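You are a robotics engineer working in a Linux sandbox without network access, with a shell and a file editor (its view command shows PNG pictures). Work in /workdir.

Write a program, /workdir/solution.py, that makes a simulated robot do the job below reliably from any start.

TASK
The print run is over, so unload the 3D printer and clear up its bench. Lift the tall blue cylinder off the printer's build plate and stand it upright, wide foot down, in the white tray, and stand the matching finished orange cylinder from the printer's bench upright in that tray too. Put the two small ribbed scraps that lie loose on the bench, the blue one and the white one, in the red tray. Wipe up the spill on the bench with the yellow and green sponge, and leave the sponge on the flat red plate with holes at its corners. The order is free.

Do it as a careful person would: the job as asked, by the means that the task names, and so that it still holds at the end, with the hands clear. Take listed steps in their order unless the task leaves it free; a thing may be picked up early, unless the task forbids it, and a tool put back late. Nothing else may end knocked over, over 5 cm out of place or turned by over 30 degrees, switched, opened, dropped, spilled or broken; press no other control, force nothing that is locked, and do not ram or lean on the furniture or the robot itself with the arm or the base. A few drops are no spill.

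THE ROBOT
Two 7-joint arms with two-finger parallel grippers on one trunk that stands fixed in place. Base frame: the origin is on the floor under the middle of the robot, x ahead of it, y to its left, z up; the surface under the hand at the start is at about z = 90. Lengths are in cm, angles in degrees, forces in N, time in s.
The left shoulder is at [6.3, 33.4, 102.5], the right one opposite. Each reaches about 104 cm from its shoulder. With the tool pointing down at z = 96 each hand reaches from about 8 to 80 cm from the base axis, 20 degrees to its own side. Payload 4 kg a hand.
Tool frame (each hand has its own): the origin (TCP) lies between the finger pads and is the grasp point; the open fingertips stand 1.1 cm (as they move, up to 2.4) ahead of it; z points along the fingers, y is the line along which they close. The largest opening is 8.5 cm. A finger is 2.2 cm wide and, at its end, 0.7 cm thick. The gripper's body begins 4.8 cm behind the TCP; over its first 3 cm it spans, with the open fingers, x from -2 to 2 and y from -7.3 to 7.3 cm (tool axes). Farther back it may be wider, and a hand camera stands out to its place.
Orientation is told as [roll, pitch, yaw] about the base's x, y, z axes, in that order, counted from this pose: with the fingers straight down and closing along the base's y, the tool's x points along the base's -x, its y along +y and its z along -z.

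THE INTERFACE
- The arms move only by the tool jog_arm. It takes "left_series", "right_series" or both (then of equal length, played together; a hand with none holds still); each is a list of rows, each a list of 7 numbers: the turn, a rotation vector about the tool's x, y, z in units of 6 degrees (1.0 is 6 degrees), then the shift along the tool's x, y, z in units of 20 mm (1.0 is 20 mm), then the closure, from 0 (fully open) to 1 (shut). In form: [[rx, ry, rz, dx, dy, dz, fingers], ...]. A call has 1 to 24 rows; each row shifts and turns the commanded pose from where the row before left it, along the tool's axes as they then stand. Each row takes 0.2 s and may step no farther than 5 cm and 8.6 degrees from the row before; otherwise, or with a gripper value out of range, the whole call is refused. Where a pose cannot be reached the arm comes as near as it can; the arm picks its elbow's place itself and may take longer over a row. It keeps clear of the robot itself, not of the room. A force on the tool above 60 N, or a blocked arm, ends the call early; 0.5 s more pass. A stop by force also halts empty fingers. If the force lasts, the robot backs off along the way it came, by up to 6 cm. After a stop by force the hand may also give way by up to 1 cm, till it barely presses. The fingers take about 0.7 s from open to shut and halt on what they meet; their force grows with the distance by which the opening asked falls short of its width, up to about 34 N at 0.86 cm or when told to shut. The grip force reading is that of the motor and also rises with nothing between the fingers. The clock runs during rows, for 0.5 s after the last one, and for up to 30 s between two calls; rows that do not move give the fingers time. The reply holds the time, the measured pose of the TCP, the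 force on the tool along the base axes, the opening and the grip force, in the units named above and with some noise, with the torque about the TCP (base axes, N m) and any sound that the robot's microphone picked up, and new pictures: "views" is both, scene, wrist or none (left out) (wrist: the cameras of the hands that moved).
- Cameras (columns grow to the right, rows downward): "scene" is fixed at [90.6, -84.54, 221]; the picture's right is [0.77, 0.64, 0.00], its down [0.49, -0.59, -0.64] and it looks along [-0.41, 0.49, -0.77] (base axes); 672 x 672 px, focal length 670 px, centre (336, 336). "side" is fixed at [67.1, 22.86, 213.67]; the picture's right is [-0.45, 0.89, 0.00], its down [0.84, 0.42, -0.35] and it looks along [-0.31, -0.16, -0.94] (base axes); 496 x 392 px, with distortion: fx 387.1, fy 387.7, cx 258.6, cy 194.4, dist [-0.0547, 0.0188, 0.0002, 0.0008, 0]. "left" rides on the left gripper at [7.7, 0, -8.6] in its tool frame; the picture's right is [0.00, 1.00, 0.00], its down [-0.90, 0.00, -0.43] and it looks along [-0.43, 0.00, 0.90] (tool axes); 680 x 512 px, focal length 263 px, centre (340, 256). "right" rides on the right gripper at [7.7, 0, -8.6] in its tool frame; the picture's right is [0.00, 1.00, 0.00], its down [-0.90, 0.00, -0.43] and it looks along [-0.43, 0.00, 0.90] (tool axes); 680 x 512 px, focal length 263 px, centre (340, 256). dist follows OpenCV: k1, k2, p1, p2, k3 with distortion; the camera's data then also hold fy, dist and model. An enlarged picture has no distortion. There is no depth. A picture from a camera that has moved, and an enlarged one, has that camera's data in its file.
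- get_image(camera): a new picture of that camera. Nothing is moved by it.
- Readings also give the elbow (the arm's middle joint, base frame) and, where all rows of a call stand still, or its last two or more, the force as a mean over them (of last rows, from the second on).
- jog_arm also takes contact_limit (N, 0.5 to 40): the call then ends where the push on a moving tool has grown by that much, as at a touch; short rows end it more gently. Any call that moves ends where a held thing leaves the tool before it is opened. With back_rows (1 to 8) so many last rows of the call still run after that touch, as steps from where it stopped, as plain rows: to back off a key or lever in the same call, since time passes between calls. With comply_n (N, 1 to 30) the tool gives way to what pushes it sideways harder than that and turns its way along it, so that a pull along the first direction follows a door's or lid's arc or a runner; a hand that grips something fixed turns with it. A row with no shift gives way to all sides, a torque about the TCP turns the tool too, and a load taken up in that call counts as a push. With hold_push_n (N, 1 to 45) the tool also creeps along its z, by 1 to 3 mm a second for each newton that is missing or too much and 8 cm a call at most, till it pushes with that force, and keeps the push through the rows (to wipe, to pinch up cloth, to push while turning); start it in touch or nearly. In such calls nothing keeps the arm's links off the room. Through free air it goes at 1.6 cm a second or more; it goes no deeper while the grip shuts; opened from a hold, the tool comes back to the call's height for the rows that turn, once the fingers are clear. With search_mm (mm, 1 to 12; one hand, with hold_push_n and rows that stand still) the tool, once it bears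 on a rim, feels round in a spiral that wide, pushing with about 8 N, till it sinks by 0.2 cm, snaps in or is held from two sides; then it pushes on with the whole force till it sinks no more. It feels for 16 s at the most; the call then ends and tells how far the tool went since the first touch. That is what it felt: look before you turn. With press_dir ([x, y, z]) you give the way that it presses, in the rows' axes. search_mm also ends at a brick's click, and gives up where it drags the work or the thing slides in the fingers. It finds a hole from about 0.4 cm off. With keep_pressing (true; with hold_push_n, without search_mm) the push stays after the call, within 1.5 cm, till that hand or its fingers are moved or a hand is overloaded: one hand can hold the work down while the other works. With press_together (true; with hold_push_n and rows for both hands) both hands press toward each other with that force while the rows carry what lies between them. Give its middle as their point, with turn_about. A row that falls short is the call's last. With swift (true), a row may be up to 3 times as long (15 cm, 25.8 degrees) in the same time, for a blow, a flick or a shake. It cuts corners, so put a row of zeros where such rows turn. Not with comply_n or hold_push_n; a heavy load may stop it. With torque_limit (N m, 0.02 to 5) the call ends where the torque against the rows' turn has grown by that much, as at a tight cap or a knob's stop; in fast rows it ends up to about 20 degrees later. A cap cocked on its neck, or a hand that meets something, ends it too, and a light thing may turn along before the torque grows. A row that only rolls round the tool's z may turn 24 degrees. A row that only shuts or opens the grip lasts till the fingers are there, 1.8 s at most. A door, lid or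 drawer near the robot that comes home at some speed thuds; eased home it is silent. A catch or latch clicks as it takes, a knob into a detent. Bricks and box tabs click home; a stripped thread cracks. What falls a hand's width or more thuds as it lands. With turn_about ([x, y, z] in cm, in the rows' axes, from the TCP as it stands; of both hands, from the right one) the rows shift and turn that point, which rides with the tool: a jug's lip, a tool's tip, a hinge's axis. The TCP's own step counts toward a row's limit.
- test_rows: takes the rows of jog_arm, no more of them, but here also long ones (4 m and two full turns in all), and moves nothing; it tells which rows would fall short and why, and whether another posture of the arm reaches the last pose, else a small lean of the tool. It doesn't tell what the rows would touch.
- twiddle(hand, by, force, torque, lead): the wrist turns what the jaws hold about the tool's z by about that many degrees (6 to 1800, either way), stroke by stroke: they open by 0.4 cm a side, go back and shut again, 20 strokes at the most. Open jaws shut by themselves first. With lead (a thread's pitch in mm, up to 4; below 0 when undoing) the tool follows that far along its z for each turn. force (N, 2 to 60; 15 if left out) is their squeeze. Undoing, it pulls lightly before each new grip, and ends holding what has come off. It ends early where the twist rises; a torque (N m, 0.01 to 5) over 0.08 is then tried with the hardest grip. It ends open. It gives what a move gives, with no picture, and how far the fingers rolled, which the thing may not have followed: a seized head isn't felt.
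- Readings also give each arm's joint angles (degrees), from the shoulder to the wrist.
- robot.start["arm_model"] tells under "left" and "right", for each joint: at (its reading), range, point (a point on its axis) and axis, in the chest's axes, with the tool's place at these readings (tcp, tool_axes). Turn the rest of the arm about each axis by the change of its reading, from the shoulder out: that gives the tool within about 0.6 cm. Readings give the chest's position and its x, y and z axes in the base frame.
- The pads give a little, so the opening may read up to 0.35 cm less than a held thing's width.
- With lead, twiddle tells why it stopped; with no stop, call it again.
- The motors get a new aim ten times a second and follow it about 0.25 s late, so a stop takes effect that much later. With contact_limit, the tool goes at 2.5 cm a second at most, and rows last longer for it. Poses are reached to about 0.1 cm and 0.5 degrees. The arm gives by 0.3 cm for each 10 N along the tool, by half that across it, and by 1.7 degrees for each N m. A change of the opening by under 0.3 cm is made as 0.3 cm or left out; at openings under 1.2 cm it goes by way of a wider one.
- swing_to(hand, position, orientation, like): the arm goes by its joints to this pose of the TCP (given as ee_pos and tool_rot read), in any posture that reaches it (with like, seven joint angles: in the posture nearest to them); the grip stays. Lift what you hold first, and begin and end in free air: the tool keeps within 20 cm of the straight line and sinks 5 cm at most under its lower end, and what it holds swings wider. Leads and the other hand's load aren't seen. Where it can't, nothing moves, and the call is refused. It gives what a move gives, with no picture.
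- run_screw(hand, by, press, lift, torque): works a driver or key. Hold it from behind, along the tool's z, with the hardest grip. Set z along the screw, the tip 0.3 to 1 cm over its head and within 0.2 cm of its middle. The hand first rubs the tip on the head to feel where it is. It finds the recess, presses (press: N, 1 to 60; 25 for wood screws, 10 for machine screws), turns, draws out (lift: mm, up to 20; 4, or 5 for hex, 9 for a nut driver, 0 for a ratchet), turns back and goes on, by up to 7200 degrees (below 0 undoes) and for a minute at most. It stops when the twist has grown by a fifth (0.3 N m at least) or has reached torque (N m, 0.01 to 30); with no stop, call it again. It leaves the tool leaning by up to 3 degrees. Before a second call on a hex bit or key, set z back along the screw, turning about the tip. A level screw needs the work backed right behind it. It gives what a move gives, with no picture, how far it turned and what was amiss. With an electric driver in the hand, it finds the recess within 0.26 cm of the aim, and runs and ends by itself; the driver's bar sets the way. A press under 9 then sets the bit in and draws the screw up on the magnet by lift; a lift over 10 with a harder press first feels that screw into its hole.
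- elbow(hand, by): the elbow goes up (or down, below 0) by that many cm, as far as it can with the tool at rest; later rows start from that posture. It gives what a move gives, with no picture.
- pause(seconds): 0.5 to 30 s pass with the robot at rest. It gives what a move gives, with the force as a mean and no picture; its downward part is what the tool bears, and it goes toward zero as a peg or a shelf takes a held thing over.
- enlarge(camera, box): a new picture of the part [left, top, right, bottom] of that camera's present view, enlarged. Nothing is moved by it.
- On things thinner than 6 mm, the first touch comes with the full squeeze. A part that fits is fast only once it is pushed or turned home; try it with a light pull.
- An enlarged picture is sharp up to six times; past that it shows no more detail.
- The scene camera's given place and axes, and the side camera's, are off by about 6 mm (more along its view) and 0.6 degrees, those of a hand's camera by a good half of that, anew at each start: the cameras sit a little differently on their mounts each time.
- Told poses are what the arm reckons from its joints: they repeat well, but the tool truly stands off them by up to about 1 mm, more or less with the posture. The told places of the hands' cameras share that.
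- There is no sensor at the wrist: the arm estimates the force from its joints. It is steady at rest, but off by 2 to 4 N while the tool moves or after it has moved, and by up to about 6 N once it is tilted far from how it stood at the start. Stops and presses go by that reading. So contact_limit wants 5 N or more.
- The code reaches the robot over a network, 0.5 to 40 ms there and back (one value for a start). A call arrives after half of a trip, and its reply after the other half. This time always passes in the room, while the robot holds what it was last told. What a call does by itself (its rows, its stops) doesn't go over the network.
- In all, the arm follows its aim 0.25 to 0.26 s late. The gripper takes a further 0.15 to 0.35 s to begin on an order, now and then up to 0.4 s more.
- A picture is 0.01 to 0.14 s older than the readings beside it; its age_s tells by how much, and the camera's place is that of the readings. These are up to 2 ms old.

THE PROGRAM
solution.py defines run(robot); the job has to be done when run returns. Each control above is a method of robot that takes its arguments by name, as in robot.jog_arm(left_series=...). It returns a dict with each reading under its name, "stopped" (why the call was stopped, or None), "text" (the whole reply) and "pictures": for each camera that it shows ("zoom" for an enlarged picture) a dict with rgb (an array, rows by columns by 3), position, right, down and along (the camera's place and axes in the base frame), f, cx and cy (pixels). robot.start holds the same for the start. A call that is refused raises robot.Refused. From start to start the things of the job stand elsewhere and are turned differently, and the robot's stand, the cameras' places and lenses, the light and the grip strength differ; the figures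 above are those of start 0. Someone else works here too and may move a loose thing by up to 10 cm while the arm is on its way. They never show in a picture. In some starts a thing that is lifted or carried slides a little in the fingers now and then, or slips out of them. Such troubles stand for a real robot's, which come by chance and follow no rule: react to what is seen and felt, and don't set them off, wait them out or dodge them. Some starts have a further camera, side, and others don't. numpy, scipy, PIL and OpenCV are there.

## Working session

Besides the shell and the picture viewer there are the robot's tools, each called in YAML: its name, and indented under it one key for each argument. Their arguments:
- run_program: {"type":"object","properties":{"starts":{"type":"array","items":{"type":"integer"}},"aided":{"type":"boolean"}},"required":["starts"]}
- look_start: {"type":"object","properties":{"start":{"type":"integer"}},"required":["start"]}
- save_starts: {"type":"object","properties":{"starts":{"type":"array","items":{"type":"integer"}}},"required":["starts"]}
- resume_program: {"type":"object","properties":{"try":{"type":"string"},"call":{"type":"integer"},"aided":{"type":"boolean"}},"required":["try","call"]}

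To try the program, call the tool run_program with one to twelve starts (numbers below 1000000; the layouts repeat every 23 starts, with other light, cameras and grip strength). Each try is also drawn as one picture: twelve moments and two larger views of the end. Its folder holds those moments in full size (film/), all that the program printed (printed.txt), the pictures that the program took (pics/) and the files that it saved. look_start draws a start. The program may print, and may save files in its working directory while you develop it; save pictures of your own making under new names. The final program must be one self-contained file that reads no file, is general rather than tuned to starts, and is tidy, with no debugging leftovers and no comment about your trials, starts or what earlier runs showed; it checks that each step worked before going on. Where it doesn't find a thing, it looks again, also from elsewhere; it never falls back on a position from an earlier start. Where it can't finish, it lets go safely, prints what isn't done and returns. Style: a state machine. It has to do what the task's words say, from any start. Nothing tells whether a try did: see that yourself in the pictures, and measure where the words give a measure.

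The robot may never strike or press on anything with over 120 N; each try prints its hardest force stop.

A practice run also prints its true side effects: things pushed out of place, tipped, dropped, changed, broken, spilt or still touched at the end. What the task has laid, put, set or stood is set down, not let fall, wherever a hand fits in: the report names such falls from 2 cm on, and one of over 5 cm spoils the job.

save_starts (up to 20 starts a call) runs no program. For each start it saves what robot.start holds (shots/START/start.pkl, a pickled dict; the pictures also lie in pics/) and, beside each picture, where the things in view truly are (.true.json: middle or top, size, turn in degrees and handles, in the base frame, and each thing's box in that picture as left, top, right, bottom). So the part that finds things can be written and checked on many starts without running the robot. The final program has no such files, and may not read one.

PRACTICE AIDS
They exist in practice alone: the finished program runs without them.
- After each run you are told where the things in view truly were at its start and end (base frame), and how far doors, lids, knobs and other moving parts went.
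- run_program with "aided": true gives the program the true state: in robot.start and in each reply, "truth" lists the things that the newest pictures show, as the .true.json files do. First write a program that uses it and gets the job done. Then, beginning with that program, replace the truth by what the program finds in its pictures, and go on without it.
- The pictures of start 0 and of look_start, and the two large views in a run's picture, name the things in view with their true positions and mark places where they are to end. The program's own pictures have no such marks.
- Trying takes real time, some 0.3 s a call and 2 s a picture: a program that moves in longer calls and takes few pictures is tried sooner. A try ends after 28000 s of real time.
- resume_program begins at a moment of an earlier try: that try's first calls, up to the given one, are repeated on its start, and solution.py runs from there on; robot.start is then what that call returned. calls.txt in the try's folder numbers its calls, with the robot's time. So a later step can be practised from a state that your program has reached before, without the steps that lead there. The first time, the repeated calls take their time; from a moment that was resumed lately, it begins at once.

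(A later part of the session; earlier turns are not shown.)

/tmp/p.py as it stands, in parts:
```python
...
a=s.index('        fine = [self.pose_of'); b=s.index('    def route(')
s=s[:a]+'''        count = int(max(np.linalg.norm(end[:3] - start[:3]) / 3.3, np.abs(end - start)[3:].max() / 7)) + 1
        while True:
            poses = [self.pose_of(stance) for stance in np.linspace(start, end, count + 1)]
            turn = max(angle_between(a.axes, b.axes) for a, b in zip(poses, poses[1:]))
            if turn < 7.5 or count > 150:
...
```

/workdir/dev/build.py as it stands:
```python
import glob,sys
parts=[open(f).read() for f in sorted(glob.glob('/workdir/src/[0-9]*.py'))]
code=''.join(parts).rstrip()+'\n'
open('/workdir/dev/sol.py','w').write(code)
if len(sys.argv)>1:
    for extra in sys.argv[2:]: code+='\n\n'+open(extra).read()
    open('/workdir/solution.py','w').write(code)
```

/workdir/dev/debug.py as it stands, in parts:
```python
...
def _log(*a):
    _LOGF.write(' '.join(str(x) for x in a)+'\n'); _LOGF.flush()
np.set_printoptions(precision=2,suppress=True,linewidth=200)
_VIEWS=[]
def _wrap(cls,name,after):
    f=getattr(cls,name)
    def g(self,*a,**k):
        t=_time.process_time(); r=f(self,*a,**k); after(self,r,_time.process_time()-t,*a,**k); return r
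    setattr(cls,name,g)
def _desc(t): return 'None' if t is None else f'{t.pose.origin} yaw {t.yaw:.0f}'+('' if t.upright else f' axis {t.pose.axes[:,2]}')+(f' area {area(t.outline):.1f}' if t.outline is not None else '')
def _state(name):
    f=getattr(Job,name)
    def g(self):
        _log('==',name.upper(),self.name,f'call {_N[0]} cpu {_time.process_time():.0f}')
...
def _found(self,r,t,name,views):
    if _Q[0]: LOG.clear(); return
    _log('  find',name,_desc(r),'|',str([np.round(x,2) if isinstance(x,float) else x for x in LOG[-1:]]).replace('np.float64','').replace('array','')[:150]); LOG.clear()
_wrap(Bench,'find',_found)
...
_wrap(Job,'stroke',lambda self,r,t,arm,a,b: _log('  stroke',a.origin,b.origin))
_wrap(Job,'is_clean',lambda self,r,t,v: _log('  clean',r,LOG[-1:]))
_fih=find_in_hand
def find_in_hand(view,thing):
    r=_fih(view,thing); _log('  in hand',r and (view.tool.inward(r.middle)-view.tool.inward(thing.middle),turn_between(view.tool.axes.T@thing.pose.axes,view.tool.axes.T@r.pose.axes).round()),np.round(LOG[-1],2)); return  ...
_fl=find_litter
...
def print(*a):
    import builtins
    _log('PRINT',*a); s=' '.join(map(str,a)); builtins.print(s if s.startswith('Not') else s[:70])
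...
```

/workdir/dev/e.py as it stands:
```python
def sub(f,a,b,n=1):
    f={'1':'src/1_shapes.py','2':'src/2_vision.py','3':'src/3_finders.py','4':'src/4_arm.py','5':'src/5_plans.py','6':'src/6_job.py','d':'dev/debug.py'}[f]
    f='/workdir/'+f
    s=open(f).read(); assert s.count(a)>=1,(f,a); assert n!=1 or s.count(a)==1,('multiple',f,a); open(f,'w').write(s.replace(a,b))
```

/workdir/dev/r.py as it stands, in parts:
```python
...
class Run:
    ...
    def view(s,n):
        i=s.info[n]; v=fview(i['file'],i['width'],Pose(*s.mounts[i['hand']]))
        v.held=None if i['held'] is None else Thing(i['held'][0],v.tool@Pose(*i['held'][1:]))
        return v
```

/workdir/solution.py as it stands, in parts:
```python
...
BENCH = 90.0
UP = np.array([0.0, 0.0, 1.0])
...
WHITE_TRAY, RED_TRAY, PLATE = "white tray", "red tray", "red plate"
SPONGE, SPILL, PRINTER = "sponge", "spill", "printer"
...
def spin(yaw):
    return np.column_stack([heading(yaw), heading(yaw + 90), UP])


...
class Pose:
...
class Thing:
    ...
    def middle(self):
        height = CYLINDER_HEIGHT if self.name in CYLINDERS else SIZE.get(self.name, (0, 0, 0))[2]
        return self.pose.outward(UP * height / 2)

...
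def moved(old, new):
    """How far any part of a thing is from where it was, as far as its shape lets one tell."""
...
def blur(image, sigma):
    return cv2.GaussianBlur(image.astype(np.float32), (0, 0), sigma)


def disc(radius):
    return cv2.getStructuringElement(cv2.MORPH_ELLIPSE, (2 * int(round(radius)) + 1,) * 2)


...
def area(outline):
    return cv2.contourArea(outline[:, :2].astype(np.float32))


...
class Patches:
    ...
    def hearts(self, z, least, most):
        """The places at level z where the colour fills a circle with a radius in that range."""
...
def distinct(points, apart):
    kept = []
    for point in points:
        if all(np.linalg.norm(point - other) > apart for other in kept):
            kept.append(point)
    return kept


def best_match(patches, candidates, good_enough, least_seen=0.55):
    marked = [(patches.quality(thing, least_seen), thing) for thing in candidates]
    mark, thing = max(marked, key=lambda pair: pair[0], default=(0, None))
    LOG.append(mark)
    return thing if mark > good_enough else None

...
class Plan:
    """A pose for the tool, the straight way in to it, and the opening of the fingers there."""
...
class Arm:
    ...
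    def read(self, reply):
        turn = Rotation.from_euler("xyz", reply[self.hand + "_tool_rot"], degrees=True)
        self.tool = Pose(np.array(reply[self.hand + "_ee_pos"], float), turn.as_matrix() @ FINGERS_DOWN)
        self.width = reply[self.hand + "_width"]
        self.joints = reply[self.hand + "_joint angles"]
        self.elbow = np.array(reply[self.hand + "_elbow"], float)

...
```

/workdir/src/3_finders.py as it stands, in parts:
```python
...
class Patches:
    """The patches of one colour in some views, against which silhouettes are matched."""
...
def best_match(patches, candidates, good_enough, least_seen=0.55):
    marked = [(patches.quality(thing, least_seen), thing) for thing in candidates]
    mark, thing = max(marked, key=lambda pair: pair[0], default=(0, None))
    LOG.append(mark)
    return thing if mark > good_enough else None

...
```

resume_program:
  try: "029_start213"
  call: 69

```text
start 213: the program ran to its end; ended at 168 s after 58 calls; force stops 0; side effects: sponge was laid on the spill, not wiped over it; picture: runs/032_start213/film.png
truly, at the start (base frame, cm): blue cylinder middle [83.3, 12.7, 106.1], turned -92.0 degrees; finished parts tray top [33.3, -6.9, 90.3], turned -2.0 degrees; printed cylinder middle [24.6, -48.8, 96.8], turned -63.0 degrees; support scrap middle [49.7, 0.3, 90.5], turned -5.0 degrees; scrap tray middle [45.3, 21.9, 91.7], turned -153.0 degrees; support scrap middle [32.4, -51.7, 90.5], turned -107.0 degrees; sponge middle [23.0, 41.1, 91.6]; printed base plate middle [41.1, 47.7, 90.9], turned 114.0 degrees; finished parts tray middle [33.3, -6.9, 91.5], turned -2.0 degrees; support scrap middle [40.1, 23.0, 90.9], turned -43.0 degrees; printer heat button middle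 [61.9, -15.3, 105.2], slid to -0.0 (shut 0.0, open 0.2); printer print button middle [61.9, -12.1, 105.2], slid to -0.0 (shut 0.0, open 0.2); printer purge button middle [61.9, -18.5, 105.2], slid to -0.0 (shut 0.0, open 0.2); printer bed out button middle [61.9, -15.3, 102.4], slid to -0.0 (shut 0.0, open 0.2); printer home button middle [61.9, -12.1, 102.4], slid to -0.0 (shut 0.0, open 0.2); printer stop button middle [61.9, -18.5, 102.4], slid to -0.0 (shut 0.0, open 0.2)
truly, at the end (base frame, cm): blue cylinder middle [83.3, 12.7, 106.1], turned -92.0 degrees; finished parts tray top [33.3, -6.9, 90.3], turned -2.0 degrees; printed cylinder middle [24.6, -48.8, 96.8], turned -63.0 degrees; support scrap middle [49.7, 0.3, 90.5], turned -5.0 degrees; scrap tray middle [45.3, 21.9, 91.7], turned -153.0 degrees; support scrap middle [41.9, 19.5, 91.3], turned 178.0 degrees; sponge middle [23.0, 41.1, 91.6]; printed base plate middle [41.1, 47.7, 90.9], turned 114.0 degrees
truly, parts that move: printer heat button slides from 0 (shut) to 2 (open) mm: -0 at the start, -0 to -0 on the way, -0 at the end; printer print button slides from 0 (shut) to 2 (open) mm: -0 at the start, -0 to -0 on the way, -0 at the end; printer purge button slides from 0 (shut) to 2 (open) mm: -0 at the start, -0 to -0 on the way, -0 at the end; printer bed out button slides from 0 (shut) to 2 (open) mm: -0 at the start, -0 to -0 on the way, -0 at the end; printer home button slides from 0 (shut) to 2 (open) mm: -0 at the start, -0 to -0 on the way, -0 at the end; printer stop button slides from 0 (shut) to 2 (open) mm: -0 at the start, -0 to -0 on the way, -0 at the end; spool turntable turns from 0 (shut) to 360 (open) degrees: 0 at the start, 0 to 0 on the way, 0 at the end; cable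 chain slides from 0 (shut) to 52 (open) mm: 0 at the start, 0 to 0 on the way, 0 at the end
Not done: the spill is not wiped up.
```

```bash
cd /workdir && grep -v UNTWIST runs/032_start213/log.txt | awk '/== CHOOSE/{f=1} f' | cut -c1-170 | head -40
```

```text
== CHOOSE None call 23 cpu 3
== FIND white scrap call 23 cpu 3
 look 028_left [48, 24, 117, 53, 0, 0] w 8.51 j [17, 16, 8, 66, -2, 98, 130]
  find red tray [45.14 21.7  90.  ] yaw 27 | [(0.97)]
  litter [([47.3, 18.4], [1.5, 1.1]), ([39.8, 23.0], [0.8, 0.8])]
 look 033_right [39, -33, 110, 319, 0, 0] w 8.51 j [21, 2, 22, 94, -1, 83, 141]
  find white scrap [ 36.76 -34.12  90.  ] yaw 119 area 1.3 | [[((1.3), ([ 37., -34.]), 1.3)]]
== REACH white scrap call 33 cpu 3
  fingers 4.0 4.03 z 110.01
  grasp right [ 36.75 -34.12  92.64 301.25   0.     0.  ] open 4.0 room 3.0 0.8s
== GRIP white scrap call 36 cpu 4
 look 037_right [37, -34, 100, 301, 0, 0] w 4.03 j [19, 3, 23, 113, -1, 64, 124]
  find white scrap [ 36.94 -34.15  90.  ] yaw 119 area 1.6 | [[((3.0), ([ 37., -34.]), 1.6)]]
  feel left 0.08 [ 36.98 -34.09  92.65]
  fingers 0 0.96 z 92.65
== CARRY white scrap call 42 cpu 4
  place ([42.5, 19.0, 93.2, 304.6, 0.0, 0.0], 0.86, 0.8) 0.1s
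 look 046_right [42, 19, 97, 305, 0, 0] w 0.96 j [56, 50, 2, 42, -2, 88, 126]
  find red tray [45.18 21.77 90.  ] yaw 27 | [(0.95)]
== SET_DOWN white scrap call 46 cpu 4
  feel left 0.13 [42.58 18.92 94.49]
  feel left 0.08 [42.44 19.01 93.3 ]
  fingers 2.16 2.15 z 93.29
== CHECK white scrap call 50 cpu 4
 look 056_left [45, 22, 110, 57, 0, 0] w 8.51 j [17, 13, 2, 81, -1, 86, 125]
  find white scrap [41.83 19.34 90.38] yaw 1 area 3.9 | [[((4.0), ([42., 19.]), 3.9)]]
  litter [([47.2, 18.4], [1.1, 1.5]), ([39.9, 22.8], [1.0, 1.2])]
== CHOOSE white scrap call 56 cpu 4
== FINISH white scrap call 56 cpu 5
PRINT Not done: the spill is not wiped up.
```

```bash
cd /workdir && cp -r src dev/src_032 && python3 - <<'EOF'
import re
p='/workdir/src/3_finders.py'; s=open(p).read()
s=s.replace("\nLOG=[]\n","\n")
s=''.join(l for l in s.splitlines(True) if 'LOG.append' not in l)
open(p,'w').write(s)
p='/workdir/dev/debug.py'; s=open(p).read()
s=s.replace("_VIEWS=[]\n","""_VIEWS=[]
LOG=[]
_pq=Patches.quality
def _quality(self,*a,**k):
    r=_pq(self,*a,**k); LOG.append(round(float(r),2)); return r
Patches.quality=_quality
_sl=scrap_like
def scrap_like(*a,**k):
    r=_sl(*a,**k); LOG.append([(round(m,1),t.middle[:2].round(),round(area(t.outline),1)) for m,t in r]); return r
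""")
s=s.replace("_log('  clean',r,LOG[-1:])","_log('  clean',r)").replace("np.round(LOG[-1],2))","LOG[-2:])").replace("LOG[-1:]","LOG[-3:]")
open(p,'w').write(s)
EOF
python3 dev/build.py x && grep -n "LOG" solution.py; awk 'length>120{print FILENAME": "FNR": "length}' src/*.py; python3 -m pyflakes solution.py 2>&1 | head; python3 - <<'EOF'
import ast,re,collections
src=open('/workdir/solution.py').read(); t=ast.parse(src)
names=collections.Counter(re.findall(r'[A-Za-z_]\w*',src))
defs=[n.name for n in ast.walk(t) if isinstance(n,(ast.FunctionDef,ast.ClassDef))]
defs+=[x.id for n in t.body if isinstance(n,ast.Assign) for tg in n.targets for x in ast.walk(tg) if isinstance(x,ast.Name)]
defs+=[a.asname or a.name for n in t.body if isinstance(n,(ast.Import,ast.ImportFrom)) for a in n.names]
print('used once:',[d for d in defs if names[d]<2])
# unused locals/args
for f in ast.walk(t):
    if isinstance(f,ast.FunctionDef):
        loads={x.id for x in ast.walk(f) if isinstance(x,ast.Name) and isinstance(x.ctx,ast.Load)}
        stores={x.id for x in ast.walk(f) if isinstance(x,ast.Name) and isinstance(x.ctx,ast.Store)}|{a.arg for a in f.args.args}
        u=stores-loads-{'_','self'}
        if u: print(f.name,u)
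print(len(src.splitlines()))
EOF
```

```text
src/3_finders.py: 93: 122
src/3_finders.py: 165: 124
src/3_finders.py: 344: 127
src/4_arm.py: 59: 126
src/5_plans.py: 107: 123
src/5_plans.py: 149: 132
python3.13: No module named pyflakes
used once: ['__matmul__', '__post_init__', 'survey', 'choose', 'draw_out', 'grip', 'carry', 'set_down', 'check', 'recover', 'give_up', 'inspect', 'finish']
2076
```

```bash
cd /workdir/dev && python3 - <<'EOF'
from e import sub
sub('3','''    for heart in distinct(patches.hearts(BENCH + height, 0.1 * width if name == PLATE else 0.33 * width, 0.8 * width), 3):
''','''    least_radius = (0.1 if name == PLATE else 0.33) * width
    for heart in distinct(patches.hearts(BENCH + height, least_radius, 0.8 * width), 3):
''')
sub('3','''        if moved(last, refitted) < 3 and best_match(patches, [refitted], *{PLATE: (0.68, 0.2)}.get(name, (0.8, 0.35))):
''','''        good_enough, least_seen = (0.68, 0.2) if name == PLATE else (0.8, 0.35)
        if moved(last, refitted) < 3 and best_match(patches, [refitted], good_enough, least_seen):
''')
sub('3','''    hiding = {PLATE: (RED_TRAY, SPONGE)}.get(name, ())
''','''    hiding = (RED_TRAY, SPONGE) if name == PLATE else ()
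''')
sub('3','''        cv2.polylines(kernel, [np.round((corners @ spin(yaw).T)[:, 1::-1] * 32 + 480).astype(np.int32)], True, 1.0, shift=4)
''','''        sixteenths = np.round((corners @ spin(yaw).T)[:, 1::-1] * 32 + 480).astype(np.int32)
        cv2.polylines(kernel, [sixteenths], True, 1.0, shift=4)
''')
sub('3','''    mask = cv2.morphologyEx((ribs > 0.019 * blur(view.grey, 1.5 * scale)).astype(np.uint8), cv2.MORPH_CLOSE, disc(0.3 * scale))
''','''    rough = ribs > 0.019 * blur(view.grey, 1.5 * scale)
    mask = cv2.morphologyEx(rough.astype(np.uint8), cv2.MORPH_CLOSE, disc(0.3 * scale))
''')
sub('4','''        target = start + dice.uniform(-0.1, 1.1, 6) * (end - start) + dice.normal((0, 0, 6, 0, 0, 0), (10, 10, 6, 35, 18, 18))
''','''        target = start + dice.uniform(-0.1, 1.1, 6) * (end - start)
        target += dice.normal((0, 0, 6, 0, 0, 0), (10, 10, 6, 35, 18, 18))
''')
sub('5','''        yield Plan(Pose(origin, axes), -8 * UP, opening, (45 - pitch) / 30 + 0.3 * (10.5 - height) + 0.4 * (6.5 - opening))
''','''        cost = (45 - pitch) / 30 + 0.3 * (10.5 - height) + 0.4 * (6.5 - opening)
        yield Plan(Pose(origin, axes), -8 * UP, opening, cost)
''')
sub('5','''        lanes = []
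        for offset in np.arange(local[:, 0].min() + 1, local[:, 0].max() + 0.5, 1.0) if np.ptp(local[:, 0]) > 2 else (0, 1.5, -1.5):
''','''        first, last = local[:, 0].min(), local[:, 0].max()
        lanes = []
        for offset in np.arange(first + 1, last + 0.5, 1.0) if last - first > 2 else (0, 1.5, -1.5):
''')
EOF
cd /workdir && python3 dev/build.py x dev/debug.py && awk 'length>120{print FILENAME": "FNR": "length}' src/*.py; python3 -c "import ast;ast.parse(open('/workdir/solution.py').read())"
```

```text
(no output)
```

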